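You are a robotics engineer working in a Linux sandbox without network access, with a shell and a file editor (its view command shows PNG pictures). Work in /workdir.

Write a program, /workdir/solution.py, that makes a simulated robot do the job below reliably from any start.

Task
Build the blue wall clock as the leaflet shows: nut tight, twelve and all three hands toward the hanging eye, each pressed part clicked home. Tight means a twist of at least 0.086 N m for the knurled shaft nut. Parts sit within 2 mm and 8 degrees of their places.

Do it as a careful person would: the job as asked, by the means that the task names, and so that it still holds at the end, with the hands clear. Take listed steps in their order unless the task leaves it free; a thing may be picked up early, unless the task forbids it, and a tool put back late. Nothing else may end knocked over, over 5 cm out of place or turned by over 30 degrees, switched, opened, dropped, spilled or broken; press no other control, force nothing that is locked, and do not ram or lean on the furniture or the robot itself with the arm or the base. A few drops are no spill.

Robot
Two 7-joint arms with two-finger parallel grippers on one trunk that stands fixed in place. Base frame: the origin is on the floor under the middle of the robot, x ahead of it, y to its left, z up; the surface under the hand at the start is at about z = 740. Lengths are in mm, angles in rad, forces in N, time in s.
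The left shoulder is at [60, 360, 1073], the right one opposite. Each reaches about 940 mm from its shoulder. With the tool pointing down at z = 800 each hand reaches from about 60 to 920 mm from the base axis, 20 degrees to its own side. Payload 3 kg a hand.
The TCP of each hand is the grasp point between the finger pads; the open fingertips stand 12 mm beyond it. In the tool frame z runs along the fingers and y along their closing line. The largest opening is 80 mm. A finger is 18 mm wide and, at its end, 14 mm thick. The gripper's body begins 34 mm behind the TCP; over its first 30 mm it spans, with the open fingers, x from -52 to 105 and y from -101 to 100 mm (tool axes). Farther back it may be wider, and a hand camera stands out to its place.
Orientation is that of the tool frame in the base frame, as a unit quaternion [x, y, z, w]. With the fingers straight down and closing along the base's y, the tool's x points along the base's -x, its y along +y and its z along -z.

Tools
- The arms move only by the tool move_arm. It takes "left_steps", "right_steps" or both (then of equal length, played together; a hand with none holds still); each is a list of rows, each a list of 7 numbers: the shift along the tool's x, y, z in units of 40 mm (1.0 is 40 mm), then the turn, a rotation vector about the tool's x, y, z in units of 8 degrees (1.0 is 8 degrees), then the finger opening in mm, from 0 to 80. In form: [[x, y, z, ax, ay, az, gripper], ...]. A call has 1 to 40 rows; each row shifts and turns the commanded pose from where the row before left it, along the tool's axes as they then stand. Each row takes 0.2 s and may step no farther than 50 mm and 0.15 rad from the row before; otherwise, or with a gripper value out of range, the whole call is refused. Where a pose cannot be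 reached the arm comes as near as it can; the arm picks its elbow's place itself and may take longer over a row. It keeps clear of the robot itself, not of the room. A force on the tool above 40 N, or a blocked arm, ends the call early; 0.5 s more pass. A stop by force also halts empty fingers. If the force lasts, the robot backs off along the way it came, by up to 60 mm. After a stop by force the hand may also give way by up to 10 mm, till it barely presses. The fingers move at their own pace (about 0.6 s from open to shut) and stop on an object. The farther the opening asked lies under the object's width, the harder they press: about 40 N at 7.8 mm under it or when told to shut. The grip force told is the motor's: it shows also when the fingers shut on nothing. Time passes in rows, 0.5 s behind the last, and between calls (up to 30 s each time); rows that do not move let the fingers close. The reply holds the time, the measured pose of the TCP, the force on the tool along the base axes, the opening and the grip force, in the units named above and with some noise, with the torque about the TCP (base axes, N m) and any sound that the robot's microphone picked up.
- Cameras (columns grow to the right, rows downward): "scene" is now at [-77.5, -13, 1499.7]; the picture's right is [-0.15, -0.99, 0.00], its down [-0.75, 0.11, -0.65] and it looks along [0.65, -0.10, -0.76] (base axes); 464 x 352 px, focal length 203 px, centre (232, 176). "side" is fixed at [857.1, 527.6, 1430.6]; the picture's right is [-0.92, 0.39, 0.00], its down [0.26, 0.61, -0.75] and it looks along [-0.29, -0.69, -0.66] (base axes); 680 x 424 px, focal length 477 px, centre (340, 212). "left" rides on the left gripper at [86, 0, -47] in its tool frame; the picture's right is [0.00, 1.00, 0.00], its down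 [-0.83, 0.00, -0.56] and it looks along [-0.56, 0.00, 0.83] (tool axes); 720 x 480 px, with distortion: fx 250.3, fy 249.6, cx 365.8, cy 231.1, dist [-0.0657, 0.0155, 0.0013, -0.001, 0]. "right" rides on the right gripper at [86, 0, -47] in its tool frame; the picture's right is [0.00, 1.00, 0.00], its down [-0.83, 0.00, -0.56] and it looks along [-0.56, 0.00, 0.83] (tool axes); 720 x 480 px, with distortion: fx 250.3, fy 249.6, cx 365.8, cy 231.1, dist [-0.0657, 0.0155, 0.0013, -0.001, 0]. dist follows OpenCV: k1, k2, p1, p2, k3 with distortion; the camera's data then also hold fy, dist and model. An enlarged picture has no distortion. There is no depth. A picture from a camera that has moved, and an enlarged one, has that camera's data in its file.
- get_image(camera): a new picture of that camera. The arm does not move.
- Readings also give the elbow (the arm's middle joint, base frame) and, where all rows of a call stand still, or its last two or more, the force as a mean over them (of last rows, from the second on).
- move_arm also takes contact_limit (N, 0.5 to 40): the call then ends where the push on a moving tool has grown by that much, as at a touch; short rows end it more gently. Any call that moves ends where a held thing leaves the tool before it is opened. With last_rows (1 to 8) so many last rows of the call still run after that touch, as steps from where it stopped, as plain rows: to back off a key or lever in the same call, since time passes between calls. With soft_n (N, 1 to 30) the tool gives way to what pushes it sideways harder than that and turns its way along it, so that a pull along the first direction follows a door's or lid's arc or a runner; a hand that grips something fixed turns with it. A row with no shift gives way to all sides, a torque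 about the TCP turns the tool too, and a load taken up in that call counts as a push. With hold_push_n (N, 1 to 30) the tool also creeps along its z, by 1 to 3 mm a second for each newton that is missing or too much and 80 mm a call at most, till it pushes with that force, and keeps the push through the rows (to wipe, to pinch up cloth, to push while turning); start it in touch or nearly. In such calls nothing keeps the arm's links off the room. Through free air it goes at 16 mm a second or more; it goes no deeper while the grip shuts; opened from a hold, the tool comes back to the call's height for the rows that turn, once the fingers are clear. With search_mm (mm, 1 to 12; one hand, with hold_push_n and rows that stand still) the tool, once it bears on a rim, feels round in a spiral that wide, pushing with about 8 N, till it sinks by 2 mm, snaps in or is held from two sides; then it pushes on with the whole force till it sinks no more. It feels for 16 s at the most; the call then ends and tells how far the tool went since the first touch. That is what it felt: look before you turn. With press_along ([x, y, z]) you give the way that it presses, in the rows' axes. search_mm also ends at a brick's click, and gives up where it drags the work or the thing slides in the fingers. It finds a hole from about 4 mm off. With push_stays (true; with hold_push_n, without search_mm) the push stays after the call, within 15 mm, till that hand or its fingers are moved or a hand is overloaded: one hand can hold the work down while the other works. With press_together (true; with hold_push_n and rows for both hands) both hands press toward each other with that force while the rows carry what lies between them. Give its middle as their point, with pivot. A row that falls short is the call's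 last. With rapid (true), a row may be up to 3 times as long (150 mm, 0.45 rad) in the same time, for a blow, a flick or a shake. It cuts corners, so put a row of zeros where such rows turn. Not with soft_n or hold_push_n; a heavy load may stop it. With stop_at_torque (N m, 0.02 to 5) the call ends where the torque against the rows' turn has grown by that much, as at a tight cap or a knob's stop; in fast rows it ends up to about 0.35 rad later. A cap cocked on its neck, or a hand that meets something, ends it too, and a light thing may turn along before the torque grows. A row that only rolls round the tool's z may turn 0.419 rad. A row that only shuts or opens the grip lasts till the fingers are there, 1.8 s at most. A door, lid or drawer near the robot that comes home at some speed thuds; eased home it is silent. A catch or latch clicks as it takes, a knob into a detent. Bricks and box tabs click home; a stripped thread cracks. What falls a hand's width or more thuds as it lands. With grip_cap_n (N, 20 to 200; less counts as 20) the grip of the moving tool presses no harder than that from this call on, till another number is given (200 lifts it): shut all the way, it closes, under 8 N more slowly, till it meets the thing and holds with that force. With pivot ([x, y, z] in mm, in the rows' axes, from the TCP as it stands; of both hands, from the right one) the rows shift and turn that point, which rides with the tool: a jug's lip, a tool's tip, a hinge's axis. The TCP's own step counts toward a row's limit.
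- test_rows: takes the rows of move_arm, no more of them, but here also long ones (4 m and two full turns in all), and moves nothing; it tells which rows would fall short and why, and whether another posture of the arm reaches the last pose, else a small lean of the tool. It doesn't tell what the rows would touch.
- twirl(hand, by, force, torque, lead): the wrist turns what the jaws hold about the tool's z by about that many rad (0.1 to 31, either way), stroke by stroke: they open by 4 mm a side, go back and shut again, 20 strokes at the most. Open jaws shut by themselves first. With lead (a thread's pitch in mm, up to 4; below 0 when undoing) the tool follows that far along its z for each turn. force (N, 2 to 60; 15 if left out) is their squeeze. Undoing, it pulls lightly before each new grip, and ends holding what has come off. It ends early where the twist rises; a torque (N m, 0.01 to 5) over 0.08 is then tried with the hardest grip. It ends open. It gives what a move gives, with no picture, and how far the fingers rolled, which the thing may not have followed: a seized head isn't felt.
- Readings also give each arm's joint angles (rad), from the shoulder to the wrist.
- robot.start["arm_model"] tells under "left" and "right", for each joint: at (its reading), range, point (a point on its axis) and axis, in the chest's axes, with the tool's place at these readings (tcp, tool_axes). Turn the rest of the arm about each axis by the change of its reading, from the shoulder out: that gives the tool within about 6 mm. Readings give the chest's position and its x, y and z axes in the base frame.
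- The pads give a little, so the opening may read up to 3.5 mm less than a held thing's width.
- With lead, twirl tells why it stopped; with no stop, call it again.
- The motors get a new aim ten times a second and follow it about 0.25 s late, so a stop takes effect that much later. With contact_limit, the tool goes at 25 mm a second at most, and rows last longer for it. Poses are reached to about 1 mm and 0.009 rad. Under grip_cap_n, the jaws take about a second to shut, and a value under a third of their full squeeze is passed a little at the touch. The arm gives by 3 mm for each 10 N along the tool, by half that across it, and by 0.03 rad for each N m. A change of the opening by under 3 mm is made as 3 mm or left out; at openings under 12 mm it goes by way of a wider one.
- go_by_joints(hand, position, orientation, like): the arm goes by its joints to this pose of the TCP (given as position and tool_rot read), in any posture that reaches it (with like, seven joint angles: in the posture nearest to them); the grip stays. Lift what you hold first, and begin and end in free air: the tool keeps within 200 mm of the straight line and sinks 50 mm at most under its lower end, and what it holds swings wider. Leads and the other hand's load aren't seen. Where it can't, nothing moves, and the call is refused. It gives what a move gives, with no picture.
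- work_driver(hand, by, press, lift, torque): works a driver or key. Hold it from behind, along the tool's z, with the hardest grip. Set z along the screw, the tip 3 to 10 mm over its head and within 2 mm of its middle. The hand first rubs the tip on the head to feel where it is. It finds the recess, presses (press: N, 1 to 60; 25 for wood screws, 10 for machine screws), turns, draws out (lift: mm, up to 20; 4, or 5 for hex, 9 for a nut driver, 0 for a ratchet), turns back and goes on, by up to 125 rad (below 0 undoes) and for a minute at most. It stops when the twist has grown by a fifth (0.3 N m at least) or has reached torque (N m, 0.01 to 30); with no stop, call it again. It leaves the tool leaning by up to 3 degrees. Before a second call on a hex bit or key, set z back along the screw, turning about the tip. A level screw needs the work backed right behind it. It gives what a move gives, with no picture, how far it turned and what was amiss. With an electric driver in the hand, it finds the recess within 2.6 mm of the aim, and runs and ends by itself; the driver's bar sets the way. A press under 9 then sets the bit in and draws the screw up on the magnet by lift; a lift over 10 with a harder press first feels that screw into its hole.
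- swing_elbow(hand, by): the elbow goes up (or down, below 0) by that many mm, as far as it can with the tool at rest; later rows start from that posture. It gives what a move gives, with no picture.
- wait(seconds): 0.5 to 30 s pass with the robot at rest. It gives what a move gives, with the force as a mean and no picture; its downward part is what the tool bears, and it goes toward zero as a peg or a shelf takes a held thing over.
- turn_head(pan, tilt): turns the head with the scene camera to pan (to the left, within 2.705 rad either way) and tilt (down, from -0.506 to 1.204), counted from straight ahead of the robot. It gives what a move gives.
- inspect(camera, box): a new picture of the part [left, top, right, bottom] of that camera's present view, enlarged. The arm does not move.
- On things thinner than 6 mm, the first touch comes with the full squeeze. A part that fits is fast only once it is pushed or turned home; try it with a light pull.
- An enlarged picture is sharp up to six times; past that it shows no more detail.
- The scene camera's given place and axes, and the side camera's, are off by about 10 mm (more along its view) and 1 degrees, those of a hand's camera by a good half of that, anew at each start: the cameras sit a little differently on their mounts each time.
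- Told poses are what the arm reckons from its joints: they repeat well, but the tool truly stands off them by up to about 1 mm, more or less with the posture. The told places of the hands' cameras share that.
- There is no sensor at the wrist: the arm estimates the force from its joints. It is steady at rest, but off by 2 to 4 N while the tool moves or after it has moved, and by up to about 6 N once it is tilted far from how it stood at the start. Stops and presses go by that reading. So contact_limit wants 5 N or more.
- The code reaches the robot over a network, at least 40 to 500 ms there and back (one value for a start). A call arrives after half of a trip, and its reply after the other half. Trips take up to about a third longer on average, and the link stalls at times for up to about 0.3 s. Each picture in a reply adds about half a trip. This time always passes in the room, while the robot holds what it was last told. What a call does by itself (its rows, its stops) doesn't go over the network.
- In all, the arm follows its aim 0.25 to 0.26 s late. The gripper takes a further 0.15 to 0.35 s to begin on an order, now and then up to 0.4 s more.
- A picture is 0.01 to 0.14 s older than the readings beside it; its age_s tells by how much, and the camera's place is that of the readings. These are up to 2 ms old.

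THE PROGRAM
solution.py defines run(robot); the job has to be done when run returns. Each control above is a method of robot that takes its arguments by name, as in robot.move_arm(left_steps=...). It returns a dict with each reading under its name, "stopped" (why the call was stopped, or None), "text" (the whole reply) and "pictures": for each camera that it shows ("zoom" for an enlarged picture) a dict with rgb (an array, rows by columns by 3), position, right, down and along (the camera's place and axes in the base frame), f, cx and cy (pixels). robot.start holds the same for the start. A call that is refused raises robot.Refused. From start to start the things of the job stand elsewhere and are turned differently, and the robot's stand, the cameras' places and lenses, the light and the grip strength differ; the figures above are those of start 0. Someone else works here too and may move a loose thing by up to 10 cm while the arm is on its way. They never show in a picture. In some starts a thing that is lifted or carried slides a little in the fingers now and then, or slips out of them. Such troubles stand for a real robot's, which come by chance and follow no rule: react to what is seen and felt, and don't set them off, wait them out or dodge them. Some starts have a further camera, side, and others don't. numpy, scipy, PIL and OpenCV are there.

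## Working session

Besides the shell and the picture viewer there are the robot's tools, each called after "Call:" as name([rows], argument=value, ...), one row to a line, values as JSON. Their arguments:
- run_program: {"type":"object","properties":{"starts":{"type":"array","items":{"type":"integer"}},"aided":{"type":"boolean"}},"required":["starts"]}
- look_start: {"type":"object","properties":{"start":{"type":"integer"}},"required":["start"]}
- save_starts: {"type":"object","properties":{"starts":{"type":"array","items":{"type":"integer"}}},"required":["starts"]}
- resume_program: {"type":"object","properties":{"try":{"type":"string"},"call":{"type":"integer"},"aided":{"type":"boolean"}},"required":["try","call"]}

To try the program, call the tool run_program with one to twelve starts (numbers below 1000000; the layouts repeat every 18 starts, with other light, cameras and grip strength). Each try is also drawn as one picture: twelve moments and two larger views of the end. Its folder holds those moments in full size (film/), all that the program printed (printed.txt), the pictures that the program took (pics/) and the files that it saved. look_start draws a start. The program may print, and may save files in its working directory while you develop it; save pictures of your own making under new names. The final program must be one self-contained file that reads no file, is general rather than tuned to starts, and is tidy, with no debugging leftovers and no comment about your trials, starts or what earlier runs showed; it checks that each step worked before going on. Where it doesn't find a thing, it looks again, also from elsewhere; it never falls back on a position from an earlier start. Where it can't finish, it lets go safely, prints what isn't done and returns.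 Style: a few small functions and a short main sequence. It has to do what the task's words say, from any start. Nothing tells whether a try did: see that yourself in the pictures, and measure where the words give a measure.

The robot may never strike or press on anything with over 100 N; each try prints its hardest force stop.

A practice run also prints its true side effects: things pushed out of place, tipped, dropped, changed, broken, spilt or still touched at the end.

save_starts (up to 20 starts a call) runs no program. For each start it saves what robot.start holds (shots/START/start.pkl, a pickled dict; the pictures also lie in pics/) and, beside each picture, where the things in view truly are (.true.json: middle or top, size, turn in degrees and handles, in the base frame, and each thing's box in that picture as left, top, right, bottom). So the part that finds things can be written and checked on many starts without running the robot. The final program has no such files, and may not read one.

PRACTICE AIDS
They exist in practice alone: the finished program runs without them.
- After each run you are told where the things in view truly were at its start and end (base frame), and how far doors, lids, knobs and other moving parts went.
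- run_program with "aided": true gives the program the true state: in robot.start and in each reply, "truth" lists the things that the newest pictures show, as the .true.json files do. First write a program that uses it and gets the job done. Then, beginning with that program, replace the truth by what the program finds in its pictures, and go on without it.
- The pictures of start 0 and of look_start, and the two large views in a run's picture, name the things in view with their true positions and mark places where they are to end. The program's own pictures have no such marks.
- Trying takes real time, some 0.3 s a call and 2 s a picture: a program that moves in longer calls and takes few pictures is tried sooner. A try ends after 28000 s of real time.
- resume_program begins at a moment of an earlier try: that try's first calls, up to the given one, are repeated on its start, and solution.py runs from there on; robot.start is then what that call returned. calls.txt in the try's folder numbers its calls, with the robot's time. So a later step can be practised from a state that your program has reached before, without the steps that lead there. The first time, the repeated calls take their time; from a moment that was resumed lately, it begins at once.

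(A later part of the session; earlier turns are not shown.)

```bash
cd /workdir; ls; wc -l src/*
```

```text
__pycache__
at.sh
base.py
cmp2.py
dev.py
dialcal.pkl
dialmarks.pkl
dialmarks2.pkl
e1.py
e2.py
e3.py
e4.py
e5.py
e6.py
ed.py
f.sh
fing.pkl
fitb.py
fitb2.py
lay.py
lg.sh
lib.py
mk.sh
mock.py
mock2.py
mock3.py
mont.py
mounts.pkl
mx.sh
old
ov.py
pics
reach.py
replay.py
runs
sh.py
shots
solution.py
src
src_019
src_020
src_021
src_022
src_023
src_024
src_025
src_026
src_027
src_028
st1.py
start0
studcases.pkl
sv.py
t1.py
t10.py
t11.py
t12.py
t13.py
t14.py
t15.py
t16.py
t17.py
t18.py
t19.py
t2.py
t20.py
t21.py
t22.py
t23.py
t24.py
t25.py
t26.py
t27.py
t28.py
t28b.py
t28c.py
t29.py
t3.py
t30.py
t31.py
t32.py
t33.py
t34.py
t35.py
t36.py
t37.py
t38.py
t39.py
t4.py
t40.py
t41.py
t42.py
t43.py
t44.py
t45.py
t5.py
t6.py
t7.py
t8.py
t9.py
tri.py
tri2.py
x1.py
x2.py
x3.py
x4.py
x5.py
x6.py
xh.py
y1.py
y10.py
y11.py
y2.py
y3.py
y4.py
y5.py
y6.py
y7.py
y8.py
y9.py
  106 src/a_geom.py
  205 src/b_vision.py
   59 src/b_where.py
  137 src/c_models.py
  180 src/c_parts.py
  203 src/d_arm.py
  307 src/e_bench.py
  385 src/f_steps.py
  114 src/z_debug.py
 1696 total
```

```bash
cd /workdir; cat src/e_bench.py
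```

```text
# ---------------------------------------------------------------- looking

SURE = 0.45
SURVEY = 'case', 'dial', 'battery', 'rubber', 'brass', 'nut', 'movement', 'long', 'sweep', 'short', 'stud', 'bezel'
SIDESTEPS = (0, 0), (-130, 0), (0, 220), (0, -220), (100, 0)
LOOKOUTS = (560, 40), (520, -220), (600, 300)


def see(arm, part, guess, within, turn=5.0, variants=(pose(),), depth=0.0, side=2.0):
    """Looks for a part so many mm and degrees around a guess: its pose, how sure that is, and the sight."""
    sight = arm.view(arm.look(carry(guess, part.outline), within + 5)), part.edges
    step = 2.0 if part.size > 25 and within > 4 else 1.0
    yaws = around(min(turn, part.period / 2), math.degrees(2 * step / part.size))
    turns = [variant @ pose(yaw=yaw) for variant in variants for yaw in yaws]
    m, agree = locate([sight], guess, (within, within, depth), part.slack(side), turns, step, part.patience())
    return unrolled(m) if part.rolls else m, agree, sight


def spot(arm, part, guess, within, turn=5.0):
    """Looks for a loose part, whose height may be in doubt."""
    eye = (arm.tool @ arm.mount)[:3, 3]
    pitch = min(12, (eye[2] - guess[2, 3]) * (2.0 if part.size > 25 else 1.0) / part.size)
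    m, agree, sight = see(arm, part, guess, within, turn, part.variants(guess, eye, part.doubt, pitch))
    if part.vague:
        m, agree = locate([sight], m, (0, 0, 0), part.slack(), [pose(yaw=yaw) for yaw in around(part.period / 2, 1.5)])
    return m, agree, sight


def see_in_hand(arm, part):
    """Finds anew how a part lies in the fingers, in which it may have turned, slid or swung."""
    view = View(arm.look(carry(arm.tool @ arm.grasp, part.outline), 8), np.eye(4), arm.mount, arm.width)
    small = part.size < 20
    slack = 0.1 if small else 1.5, 2, 1.5, part.size / 25, part.size / 25, 2 if part.period else 0
    grasp, agree = fit([(view, part.edges)], arm.grasp, slack, 1.5)
    if part.tight:
        turned = [fit([(view, part.edges)], arm.grasp @ pose(yaw=turn), slack, 1.5) for turn in around(12, 4)]
        grasp, agree = max((grasp, agree), *turned, key=lambda pair: pair[1] - angle_between(pair[0], grasp) / 150)
    if agree < SURE + 0.2:
        hinge = pose(*arm.grasp[:3, 3] * small)
        swings = [inv(arm.grasp) @ hinge @ pose(pitch=swing, roll=sag) @ inv(hinge) @ arm.grasp
                  for swing in around(15, 3 if part.size < 60 else 1.5) for sag in around(3 * (part.size > 60), 1.5)]
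        start, within = (arm.grasp, (0, 1, 5)) if small else (pose(z=5) @ arm.grasp, (4, 1, 10))
        slid, better = locate([(view, part.edges)], start, within, slack, swings)
        if better > max(SURE, agree) + 0.15:
            grasp, agree = slid, better
    if agree > SURE - 0.1:
        arm.grasp = grasp


def overlook(arm, part, m, yaw):
    """Brings the camera over a part at a pose, the tool at this yaw."""
    points = carry(m, part.outline)
    centre = (points.min(0) + points.max(0)) / 2
    radius = norm(points - centre, axis=1).max()
    height = max(centre[2] + 55 + 0.75 * radius, TABLE + 70)
    arm.travel(arm.near(tool_down((*centre[:2], height), yaw) @ pose(x=0.3 * radius - 62)))


def reconcile(part, sights, poses):
    """The pose that fits two sights best, each of which has given a pose of its own."""
    point = meet([view.eye for view, _ in sights], [m[:3, 3] for m in poses])
    starts = [poses[1]] + [pose(*point - m[:3, 3]) @ m for m in poses]
    found = [fit(sights, start, part.slack(), 1) for start in starts]
    if part.doubt:
        lies = part.variants(starts[1], sights[0][0].eye, 0, 1)
        found.append(locate(sights, starts[1], (1, 1, 2), part.slack(), lies, patience=part.patience()))
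    return max(found, key=lambda pair: pair[1])[0]


def sight_up(arm, part, guess, tool):
    """Finds a part exactly, looking from above and then from just over a pose of the tool."""
    straight = lambda m: m if lean_of(m) > 6 else level(m)
    overlook(arm, part, guess, yaw_of(tool))
    first, agree, above = spot(arm, part, guess, 8)
    if agree > SURE:
        turn = wrap(yaw_of(first) - yaw_of(guess)) * bool(part.period)
        near = pose(*first[:3, 3], np.clip(turn, -25, 25)) @ pose(*-guess[:3, 3]) @ tool
        arm.travel(raised(near, 24 + part.doubt / 4), arm.tool[2, 3])
        second, agree, beside = see(arm, part, first, 1, 0, part.variants(first, above[0].eye, 3 + part.doubt / 3, 1.5))
        if agree > SURE - 0.15:
            m = reconcile(part, [above, beside], [first, second])
            return straight(unrolled(m) if part.rolls else m)
    raise Missing('it is not where it was')


def seek(arm, part, near, free=lambda m: True):
    """Looks for a part from one lookout after another, first near a point; free tells where it can be."""
    best, strictness = (0, None, None), 0.2 * bool(part.patience())
    possible = lambda m: free(m) and min(arm.span(m), arm.other.span(m)) < REACH + 0.7 * part.size
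    nearness = lambda m, point, scale: 1 / (1 + (norm(m[:3, 3] - point) / scale) ** 2)
    for lookout in (*near[:2] + SIDESTEPS, *LOOKOUTS):
        centre = np.r_[lookout, near[2]]
        arm.travel(arm.near(tool_down((*centre[:2], TABLE + 270), 0) @ pose(pitch=15), 640))
        for radius in (130, 330):
            view = arm.view(arm.look([centre], radius))
            found = [(score * (nearness(m, centre, 400) + 2 * nearness(m, near, 20)), m)
                     for score, m in likely_poses(view, part, centre, radius) if possible(m)]
            for _, guess in sorted(found, key=lambda pair: -pair[0])[:4]:
                m, agree, _ = spot(arm, part, guess, 14 if part.size > 60 else 6, 12 if part.vague or part.patches[1:] else 180)
                if agree > best[0] and possible(m):
                    best = agree, m, view
                if best[0] > SURE + 0.15 + max(0, strictness):
                    part.view = best[2]
                    return best[1]
                strictness -= 0.02
    if best[0] < SURE:
        raise Stuck(f'the {part.name} is not to be seen')
    part.view = best[2]
    return best[1]


def in_the_way(tool, obstacles, width, opening):
    """How many of the obstacles the fingers meet that come down at a pose and close to a width."""
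    x, y, z = carry(inv(tool), obstacles).T
    outer = opening / 2 + 16 + (-6 - z).clip(0) * 0.8
    return ((abs(x) < 10.5) & (abs(y) >= width / 2) & (abs(y) < outer) & (z < TIP - 1.5)).sum()


def screened(part, tool, obstacles):
    """Whether something stands between a small part and the camera of a hand that is just over it."""
    x, y, z = ((obstacles - part.pose[:3, 3]) @ tool[:3, :3]).T
    return part.size < 60 and ((abs(y) < 6) & (x > 2) & (-z > 0.8 * x)).any()


def examine(arm, part, obstacles):
    """Looks at a fallen part from its side, which tells how it leans and which way up it lies."""
    sides = [tool_down((*part.pose[:2, 3], TABLE + 42), yaw_of(part.pose) + turn) @ pose(x=30) for turn in range(0, 360, 45)]
    cost = lambda m: arm.effort(m) + HINDERED * screened(part, m, obstacles) + 200 * abs(m[:3, 0] @ part.pose[:3, 1])
    for tool in sorted(sides, key=cost)[:3]:
        with contextlib.suppress(Missing):
            if cost(tool) < OUT_OF_REACH and part.doubt:
                part.pose, part.doubt = sight_up(arm, part, part.pose, tool), 0


def clutter(part, tool, grip):
    """How mottled the picture is where the fingers come down and close."""
    ways = np.outer((-1, 1), np.arange(grip.width / 2 + 3, grip.opening / 2 + 16, 2)).flat
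    points = carry(tool, list(itertools.product(around(10, 2), ways, [grip.pose[2, 3]])))
    logs = np.log(part.view.sample(part.view.pixels(points)[None])[0] + 6)
    return (logs - 0.7 * logs[:, 1:2]).std(0).sum()


# ---------------------------------------------------------------- the bench

SHIFTS = sorted(itertools.product(range(-120, 31, 10), range(-120, 121, 10)), key=norm)

# An arm takes a part, which lies at first, with a grip; the placer's tool ends at last.
Plan = collections.namedtuple('Plan', 'cost arm grip first placer last', defaults=(None, None))


def cost_of(plan):
    return plan.cost


def best_plan(takings, part, frame):
    """The easiest way to take a part to its seat in a clock at this pose."""
    def onward(plan):
        placer, grip = plan.arm, plan.grip
        while grip.then:
            placer, grip = placer.other, grip.then
        ends = [m @ grip.pose for m in part.ways_in(frame)] if grip.fits else [placer.stand_by()]
        last = min(ends, key=placer.effort)
        return plan._replace(cost=plan.cost + placer.effort(last), placer=placer, last=last)

    return min(map(onward, takings), key=cost_of)


class Bench:
    """The arms, the parts, and the clock as far as it is built."""

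    def __init__(self, robot):
        self.ear = Ear()
        self.arms = [Arm(robot, 'left', self.ear), Arm(robot, 'right', self.ear)]
        self.arms[1].other, self.arms[0].other = self.arms
        self.parts = kit()
        self.case, self.movement, _, _, self.dial, _, self.nut, *_, self.bezel = self.parts
        self.case.inside = True
        self.built = [self.case]
        self.above = None       # the working arm's last sight of the clock from above

    def use(self, arm):
        """One arm works at a time; the other waits aside."""
        if arm is not self.arm:
            self.arm.park()
            self.above = None
        self.arm = arm
        return arm

    def loose(self):
        return [part for part in self.parts if not part.inside]

    def others(self, part):
        for other in self.built[1:]:
            other.pose = self.seat(other)
        return [other for other in self.parts if other is not part]

    def mark(self):
        """The part that the clock is found by."""
        return self.dial if self.dial.inside else self.movement if self.movement.home else self.case

    def seat(self, part):
        return self.case.pose @ part.seat

    def survey(self):
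        for arm in self.arms[::-1]:
            if not any(arm.calibrate() for _ in range(3)):
                raise Stuck(f'the {arm.side} camera does not show its fingers')
        self.arms[1].park()
        near, known = (620, 60), []
        for part in sorted(self.parts, key=lambda part: SURVEY.index(part.name.split()[0])):
            free = lambda m: all(other.distance(m[:2, 3]) > 6 for other in known)
            part.pose = part.source = seek(self.arm, part, np.r_[near, TABLE + part.rest], free)
            part.stand = pose(*part.pose[:2, 3], TABLE + 19, yaw_of(part.pose)) if part.rest > 12 else None
            near = part.pose[:2, 3]
            known.append(part)

    def find_again(self, part):
        """Seeks a part that has been moved or has fallen, be it into the clock."""
        part.doubt, part.astray, self.arm.opening = 22, True, 80.0
        if part.size < 60 and self.case.distance(part.pose[:2, 3]) < 30:
            self.find_clock(-yaw_of(self.case.pose))
        alike = [other for other in self.others(part) if max(part.size, other.size) < 60 and other is not self.movement
                 and (not other.inside or other.edges is part.edges or other.tight)]
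        taken = [carry(self.case.pose, (0, EYE, 0))[:2], *(other.middle(other.pose) for other in alike)]
        if part.size < 20:
            taken += [*carry(self.bezel.pose, self.bezel.outline)[:, :2], *(other.pose[:2, 3] for other in alike)]
        part.pose = seek(self.arm, part, np.r_[part.pose[:2, 3], TABLE + 20],
                         lambda m: norm(taken - part.middle(m), axis=1).min() > 6)
        if part.flips or not part.period:
            examine(self.arm, part, self.obstacles(part))

    def see_clock(self, within, turn=5.0, turned=0.0, earlier=None):
        """Finds the clock anew from where the camera is, with the help of an earlier sight; returns its own."""
        mark = self.mark()
        m, agree, sight = see(self.arm, mark, self.seat(mark) @ pose(yaw=turned), within, turn)
        if agree > SURE - 0.1:
            self.case.pose = (fit([earlier, sight], m, mark.slack(), 1)[0] if earlier else m) @ inv(mark.seat)
            return sight

    def find_clock(self, yaw):
        """Looks down on the clock, the tool at this yaw to it, and seeks it if it has been moved."""
        mark = self.mark()
        for _ in range(3):
            overlook(self.arm, mark, self.seat(mark), yaw_of(self.case.pose) + yaw)
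            self.above = self.see_clock(8)
            if self.above:
                return
            self.case.pose = seek(self.arm, mark, self.seat(mark)[:3, 3]) @ inv(mark.seat)
        raise Stuck('the clock is not to be seen')

    def obstacles(self, part):
        """Points on the other parts, on the posts that parts stand on, and on the boards around a part astray."""
        things = [(other.pose, other.outline) for other in self.others(part)]
        things += [(other.stand, circle(6, 0, n=8, at=(0, y))) for other in self.parts if other.stand is not None
                   for y in {0, 0.7 * other.size * other.tight}]
        if part is not self.movement:
            things.append((self.movement.pose, line((0, 0, 17), (0, 0, 38))))
        if part.size < 60:
            things += [(self.case.pose, circle(62.1, FACE + 20 if self.dial.inside else 23, n=130)),
                       (self.case.pose, circle(67.9, 23, n=130))]
        if part.astray:
            wood = wood_near(part.view, part.pose[:3, 3], TABLE + 9)
            things.append((pose(), wood[norm(wood[:, :2] - self.case.pose[:2, 3], axis=1) > 80]))
        return np.vstack([carry(m, points[:, :3]) for m, points in things])

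    def takings(self, part):
        """For each arm and grip, the easiest way to take a part."""
        obstacles = self.obstacles(part)

        def taking(arm, grip, first):
            tool = part.grip_at(first, grip)
            faults = min(1, in_the_way(tool, obstacles, grip.width, grip.opening)) + part.failures_at(tool) / 2
            cost = arm.effort(tool) + grip.cost + 8 * (arm is not self.arm) + 20 * slant_of(first @ grip.pose)
            if part.astray:
                skew = abs(tool[:3, 1] @ first[:3, 2])
                faults += sum(map(int, (screened(part, tool, obstacles), skew > 0.3, slant_of(tool) > 15)))
                cost += 250 * clutter(part, tool, grip) + 200 * skew
            return Plan(cost + HINDERED * faults, arm, grip, first)

        return [min((taking(arm, grip, part.pose @ twin) for twin in part.twins), key=cost_of)
                for arm, grip in itertools.product(self.arms, part.fit_grips())]

    def hemmed_in(self, part):
        return all(plan.cost > HINDERED for plan in self.takings(part))

    def has_room(self, part, m):
        """Whether a part could lie at a pose, clear of the clock, the loose parts, and the boards and stands."""
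        points = carry(m, part.outline)[:, :2]
        things = [(other.pose, other.margin) for other in [self.case, *self.loose()] if other is not part]
        things += [(other.stand, other.margin) for other in self.parts if other.stand is not None]
        return all(norm(points - at[:2, 3], axis=1).min() > margin + 8 for at, margin in things)

    def free_place(self, part):
        """Where the part in the fingers can be laid down for either arm, near where the movement or the bezel lay."""
        def option(near, shift, yaw):
            m = tool_down((0, 0, 0), yaw) @ self.arm.grasp
            m = pose(*near.source[:2, 3] + shift - part.middle(m), TABLE - carry(m, part.outline)[:, 2].min()) @ m
            return self.arm.effort(m @ inv(self.arm.grasp)) + norm(shift) + 9 * max(0, self.arm.other.span(m) - 740), m

        options = itertools.starmap(option, itertools.product((self.movement, self.bezel), SHIFTS[::2], range(0, 360, 45)))
        for cost, m in sorted(options, key=lambda pair: pair[0]):
            if cost < OUT_OF_REACH and self.has_room(part, m):
                return m
        raise Stuck(f'there is no room to lay the {part.name} down')
```

```bash
cd /workdir; cat src/f_steps.py
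```

```text
# ---------------------------------------------------------------- the steps

WEIGHT_ON_NUT = 10


def holding(arm, part, m):
    """The pose of the tool that brings the part in its fingers to a pose."""
    tool = m @ inv(arm.grasp)
    return tool if part.size > 25 and 1.2 < slant_of(tool) < 45 else upright(tool, m[:3, 3])


def grab(bench, part, plan, deeper=0.0):
    """Takes a part in the fingers where it lies."""
    arm, grip = bench.use(plan.arm), plan.grip
    arm.opening = float(grip.opening)
    seen = sight_up(arm, part, plan.first, part.grip_at(plan.first, grip))
    part.pose = min((seen @ twin for twin in part.twins), key=lambda m: angle_between(m, plan.first))
    if grip not in part.fit_grips() or angle_between(part.pose, plan.first) > 25:
        raise Trouble('it lies otherwise than thought')
    goal = raised(part.grip_at(part.pose, grip), -deeper)
    foot = carry(part.pose, part.outline)[:, 2].min()
    clear = raised(goal, 24 if part.astray else 13)
    arm.move(clear)
    arm.settle(clear)
    arm.lower(arm.tool[2, 3] - goal[2, 3], 3, 8)
    if arm.tool[2, 3] > max(goal[2, 3] + 3.5, foot + TIP + 2):
        raise Trouble('the fingers do not get down beside it')
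    if arm.force[2] > 6:
        arm.ease()
    arm.take(part, grip)


def room_needed(bench, part, takings):
    """The least shift of the clock after which an arm can bring a part into it."""
    def serves(frame, reach):
        plan = best_plan(takings, part, frame)
        return plan.cost < DETOUR and plan.placer.span(plan.last) < reach

    if not serves(bench.case.pose, REACH - 10):
        for reach, shift in itertools.product((REACH - 35, REACH - 15), SHIFTS):
            if bench.has_room(bench.case, pose(*shift) @ bench.case.pose) and serves(pose(*shift) @ bench.case.pose, reach):
                return pose(*shift)


def draw_nearer(bench, shift):
    """Slides the clock over the mat, held by its wall."""
    bench.find_clock(-yaw_of(bench.case.pose))
    handle = bench.dial if bench.dial.inside else bench.case
    handle.pose = bench.seat(handle)
    plan = best_plan(bench.takings(handle), handle, shift @ bench.case.pose)
    grab(bench, handle, plan)
    plan.arm.move(shift @ plan.arm.tool, step=6, contact_limit=15)
    bench.case.pose = level(plan.arm.tool @ plan.arm.grasp) @ inv(handle.seat)
    plan.arm.release()


def way_out(bench, part):
    """How to draw a part to where it can be taken: the arm, the tool's pose on it, and the shift."""
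    points, obstacles, grip = carry(part.pose, part.outline), bench.obstacles(part), part.grips[0]
    obstacles = obstacles[obstacles[:, 2] > points[:, 2].min() + 2]
    stages = lambda shift: [pose(*share * shift[:3, 3]) for share in (0.25, 0.5, 0.75, 1)]

    def crowding(shift):
        ends = [part.grip_at(shift @ level(part.pose) @ twin, grip) for twin in part.twins]
        gaps = cdist(np.vstack([carry(stage, points) for stage in stages(shift)])[:, :2], obstacles[:, :2]).min(1)
        hits = min(in_the_way(end, obstacles, grip.width, grip.opening + 4) for end in ends)
        return 100 * math.sqrt(hits) + 1000 * np.exp(-gaps / 3).mean() + norm(shift[:3, 3])

    def hindrance(tool, shift):
        hits = sum(in_the_way(stage @ tool, obstacles, 0, 0) for stage in (pose(), *stages(shift)))
        return 300 * math.sqrt(hits) + 200 * part.failures_at(tool) + 10 * norm((tool - part.pose)[:2, 3])

    shifts = [pose(*carry(pose(yaw=way), (length, 0, 0))) for way in range(0, 360, 30) for length in (8, 16, 32)]
    tools = [tool_down((*part.pose[:2, 3], points[:, 2].max() + TIP), yaw) @ pose(x, y)
             for yaw in range(0, 360, 30) for x in (0, 4, 8) for y in (0, -11, 11)]
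    ways = [(cost + hindrance(tool, shift), tool, shift)
            for cost, shift in sorted(zip(map(crowding, shifts), shifts), key=lambda pair: pair[0])[:8] for tool in tools]
    return min(((cost + arm.effort(tool) + arm.effort(shift @ tool), arm, tool, shift)
                for cost, tool, shift in sorted(ways, key=lambda way: way[0])[:200] for arm in bench.arms), key=lambda way: way[0])[1:]


def draw_out(bench, part):
    """Draws a fallen part into the open, under the shut fingertips."""
    arm, tool, shift = way_out(bench, part)
    bench.use(arm).opening = 0.0
    arm.travel(raised(tool, 30))
    arm.settle(raised(tool, 10))
    arm.lower(16, 2)
    part.missed.append(tool)
    if arm.tool[2, 3] < tool[2, 3] + 3:
        arm.move(shift @ arm.tool, step=3, hold_push_n=5)
    arm.ease()
    arm.lift(45)


def pick(bench, part):
    if not part.fit_grips():
        raise Trouble('it lies so that it cannot be taken')
    shift = room_needed(bench, part, bench.takings(part))
    if shift is not None:
        draw_nearer(bench, shift)
    plan = best_plan(bench.takings(part), part, bench.case.pose)
    arm = bench.use(plan.arm)
    if part.size < 60 and not plan.grip.then:
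        bench.find_clock(yaw_of(plan.last) - yaw_of(bench.case.pose))
    part.missed.append(part.grip_at(plan.first, plan.grip))
    grab(bench, part, plan, 0.0 if plan.grip.then else min(1.0, 0.5 * (len(part.missed) - 1)))
    part.source, part.doubt, part.home = part.pose, 0, False
    see_in_hand(arm, part)
    arm.lift(9, step=3)
    part.missed.pop()


def lay_down(arm, part, m):
    """Lays the part in the fingers down at a pose."""
    arm.travel(raised(holding(arm, part, m), 20))
    arm.lower(21)
    part.pose = m
    arm.release()


def hand_over(bench, part):
    """Holds a part out sideways for the other hand to take."""
    giver, taker, grip = bench.arm, bench.arm.other, bench.arm.hold.then
    giver.travel(giver.stand_by())
    giver.move(tool_down(MEETING, yaw_of(giver.tool)) @ pose(pitch=-90))
    closing = lambda m: (m @ grip.pose)[:3, 1]
    part.pose = min((giver.tool @ giver.grasp @ twin for twin in part.twins), key=lambda m: closing(m) @ giver.tool[:3, 1])
    if not part.period:  # the pads have set it square
        square = Rotation.from_rotvec(np.cross(giver.tool[:3, 1], closing(part.pose)))
        part.pose[:3, :3] = square.as_matrix() @ part.pose[:3, :3]
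    taker.opening = float(grip.opening)
    taker.travel(taker.stand_by())
    try:
        taker.move(back(part.pose @ grip.pose, 90), back(part.pose @ grip.pose, 20))
        taker.settle(back(part.pose @ grip.pose, 9))
        taker.move(back(part.pose @ grip.pose, -1.5 * (grip.fits and not grip.then)), step=1.5, contact_limit=6)
        taker.take(part, grip)
        giver.grasp, bench.arm, bench.above = None, taker, None
    finally:
        idle = bench.arm.other
        idle.grip(24)
        for arm in (idle, bench.arm):
            arm.move(back(arm.tool, 60), arm.stand_by())
        idle.unwind()


def bring_over(bench, part, fresh):
    """Carries a part low to a hair over its seat, and returns that seat in the clock's frame."""
    arm = bench.arm
    seat = inv(bench.case.pose) @ min(part.ways_in(bench.case.pose), key=lambda m: arm.effort(m @ inv(arm.grasp)))
    over = lambda height: holding(arm, part, raised(bench.case.pose @ seat, height))
    if part.size > 60 or not fresh:
        bench.find_clock(yaw_of(over(0)) - yaw_of(bench.case.pose))
        see_in_hand(arm, part)
    clear = TABLE + 61 + arm.grasp[2, 3]
    arm.travel(over(max(part.hover + 6, clear - over(0)[2, 3])), clear)
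    if part.size < 60 and not bench.see_clock(1, 0, earlier=bench.above) and (fresh or not part.rolls):
        raise Trouble('the clock is not where it was')
    see_in_hand(arm, part)
    arm.move(over(part.hover))
    arm.settle(over(part.hover), arm.grasp[:3, 3])
    return seat


def askew(bench, part, m):
    """By how much a part at a pose is turned from its seat."""
    return wrap(yaw_of(m) - yaw_of(bench.seat(part)), part.period or 1)


def turn_to_twelve(bench, part):
    """Turns a hand that is on its shaft after the clock, which gives way a little while the shaft is felt for."""
    arm = bench.arm
    if bench.see_clock(4, 15):
        arm.move(arm.tool @ pose(yaw=askew(bench, part, arm.tool @ arm.grasp)))


def insert(bench, part, fresh):
    """Brings the part in the fingers to its seat, feels for the way in, and lets it go."""
    arm = bench.arm
    seat = bring_over(bench, part, fresh)
    height = lambda: (arm.tool @ arm.grasp - bench.case.pose @ seat)[2, 3]
    amiss = lambda: height() > part.rim + part.soft or part.tight and height() < -3.5
    bench.ear.snapped = False
    if not part.tight:
        arm.lower(part.hover + 1.5)
    if height() > part.rim:
        arm.stay(1, hold_push_n=8, search_mm=3)
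    if amiss() and not bench.ear.snapped:
        see_in_hand(arm, part)
        if amiss():
            raise Trouble('it did not go in')
    if part.tight:
        turn_to_twelve(bench, part)
        arm.press()
    part.pose = arm.tool @ arm.grasp
    arm.release()
    part.inside, part.home = True, bench.ear.snapped


def push(bench, part, firmly=True):
    """Presses on a part with the fingertips till it snaps, or only touches it down; tells whether it snapped."""
    point, opening = part.push
    options = [(arm, part.seat @ raised(tool_down(point, yaw), TIP)) for arm in bench.arms for yaw in (90, -90)]
    arm, tool = min(options, key=lambda o: o[0].effort(bench.case.pose @ o[1]) + 8 * (o[0] is not bench.arm))
    bench.use(arm).opening = float(opening)
    bench.find_clock(yaw_of(tool))
    arm.travel(raised(bench.case.pose @ tool, 25), 0)
    arm.settle(raised(bench.case.pose @ tool, 13))
    bench.ear.snapped = False
    arm.lower(15)
    if firmly:
        arm.press()
    arm.ease()
    arm.lift(35)
    return bench.ear.snapped


def click_home(bench, part):
    """Presses a part home, and the movement again if the push near the dial's rim has levered it out of its catch."""
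    for _ in range(2):
        if bench.ear.owed:
            part.home |= push(bench, part)
        if bench.ear.owed and part.home and bench.dial.inside and part is not bench.bezel:
            push(bench, bench.dial)
    if not part.home:
        raise Trouble('it has not clicked')
    bench.ear.owed = 0


def screw_down(bench, nut):
    """Turns the nut, pressing so that the clock stays, till the hardest grip slips down it or the clock gives way."""
    arm = bench.arm
    for _ in range(14):
        start = arm.pointing_down(carry(bench.seat(nut), (0, 0, 14.8)), 150 * arm.hand - 50)
        arm.opening = 28.0
        arm.travel(raised(start, 3), 0)
        arm.settle(start)
        arm.grip(0, grip_cap_n=200)
        arm.stay(0.8, hold_push_n=WEIGHT_ON_NUT)
        if abs(arm.width - nut.grips[0].width) > 2:
            raise Missing('the fingers did not close on it')
        heading, nut.home = yaw_of(bench.case.pose), True
        for _ in range(4):
            height = arm.tool[2, 3]
            if not arm.play([(0, 0, 0, 0, 0, 75 / 8 / 5)] * 5, hold_push_n=WEIGHT_ON_NUT):
                raise Trouble('the wrist has stopped')
            if not bench.see_clock(3, 40, -35):
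                raise Trouble('the dial is not seen')
            if height - arm.tool[2, 3] > 1.2 or wrap(heading - yaw_of(bench.case.pose)) > 12:
                return arm.release(12)
        arm.ease()
        arm.grip(28)
    raise Trouble('it does not get tight')


def height_in_seat(bench, part):
    """Looks how far over its seat a part lies, if need be once more from above; infinite if it is not seen there."""
    for again in (False, True):
        if again or part is bench.bezel or not bench.see_clock(4):
            bench.find_clock(yaw_of(bench.arm.tool) - yaw_of(bench.case.pose))
        seat = bench.seat(part)
        m, agree, _ = see(bench.arm, part, raised(seat, part.rim / 2), 1, 25 if part.tight else 5,
                          depth=2 + part.rim / 2, side=0.3)
        x, y, z = (inv(seat) @ m)[:3, 3]
        placed_right = math.hypot(x, y) < 2.5 and (part.tight or abs(askew(bench, part, m)) < 6)
        if placed_right and agree > SURE + (-0.1 if part.clicks else 0.1):
            part.pose = m
            return z
    return math.inf


def check(bench, part):
    height = height_in_seat(bench, part)
    if height == math.inf:
        raise Missing('it is not seen in its seat')
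    return height


def fasten(bench, part):
    """Makes a part fast that has been put into its place."""
    if part is bench.nut:
        if check(bench, part) < 4 and part.astray and not part.home:
            part.pose, part.inside, part.astray = part.pose @ pose(z=5.5) @ FLIP, False, False
            raise Trouble('it slides over the thread, so it is upside down')
        screw_down(bench, part)
        if check(bench, part) > 2.3:
            raise Trouble('it is not down yet')
    elif part.clicks:
        check(bench, part)
        if bench.ear.owed:
            click_home(bench, part)
            check(bench, part)
        if part.tight and abs(askew(bench, part, part.pose)) > 8:
            raise Trouble('it does not point to twelve')
    elif height_in_seat(bench, part) > 1.2:
        push(bench, part, firmly=False)
        if check(bench, part) > 4:
            part.inside = False
            raise Trouble('it hangs on the shaft')


def recover(bench, part, troubles):
    """Gets clear after a step has failed, and finds out where the part is."""
    arm, afresh = bench.arm, len(troubles) % 3 == 0
    over_seat = lambda: norm((part.pose - bench.seat(part))[:2, 3]) < 3 + 7 * part.home and part is not bench.dial
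    arm.read(arm.robot.wait(seconds=0.6))
    part.home |= part.clicks and not bench.ear.owed
    if arm.holds():
        arm.ease()
        arm.lift(30)
        if afresh:
            lay_down(arm, part, part.source)
        return
    slipped = arm.grasp is not None
    if slipped:
        part.pose = arm.tool @ arm.grasp
    arm.release()
    if slipped and over_seat():
        part.inside = True
    elif slipped or afresh or isinstance(troubles[-1], Missing) or part.astray and not part.inside:
        bench.find_again(part)
        for _ in range(2):
            if part.drags and not over_seat() and bench.hemmed_in(part):
                draw_out(bench, part)
                bench.find_again(part)
        part.inside = over_seat() and part.home


def put_in(bench, part):
    """Brings a part into its place, if need be by way of the other hand or the mat."""
    for _ in range(7):
        fresh = not bench.arm.holds()
        if fresh:
            pick(bench, part)
        if bench.arm.hold.then:
            hand_over(bench, part)
        elif bench.arm.hold.fits:
            return insert(bench, part, fresh)
        else:
            lay_down(bench.arm, part, bench.free_place(part))
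    raise Stuck(f'no arm can bring the {part.name} to its place')


def build_in(bench, part):
    """Puts a part into the clock and makes it fast; a step that fails is tried again."""
    troubles = []
    bench.ear.owed += part.clicks
    while len(troubles) < 11:
        try:
            if troubles:
                recover(bench, part, troubles)
            if not part.inside:
                put_in(bench, part)
            fasten(bench, part)
            return bench.built.append(part)
        except Trouble as trouble:
            print(f'{part.name}: {trouble}')
            troubles.append(trouble)
    raise Stuck(f'the {part.name} is not fast in its place')


def withdraw(bench):
    """Lays down what is still in the fingers and takes the hand away."""
    with contextlib.suppress(Trouble):
        if bench.arm.holds():
            bench.arm.lift(30)
            lay_down(bench.arm, bench.loose()[0], bench.loose()[0].source)
    with contextlib.suppress(Trouble):
        bench.arm.release()
        bench.arm.park()


def run(robot):
    bench = Bench(robot)
    try:
        bench.survey()
        for part in bench.loose():
            build_in(bench, part)
        print('The clock is built.')
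    except (Trouble, Stuck, robot.Refused) as reason:
        print(f'Stopped: {reason}. Not done:', ', '.join(part.name for part in bench.parts if part not in bench.built))
    withdraw(bench)
```

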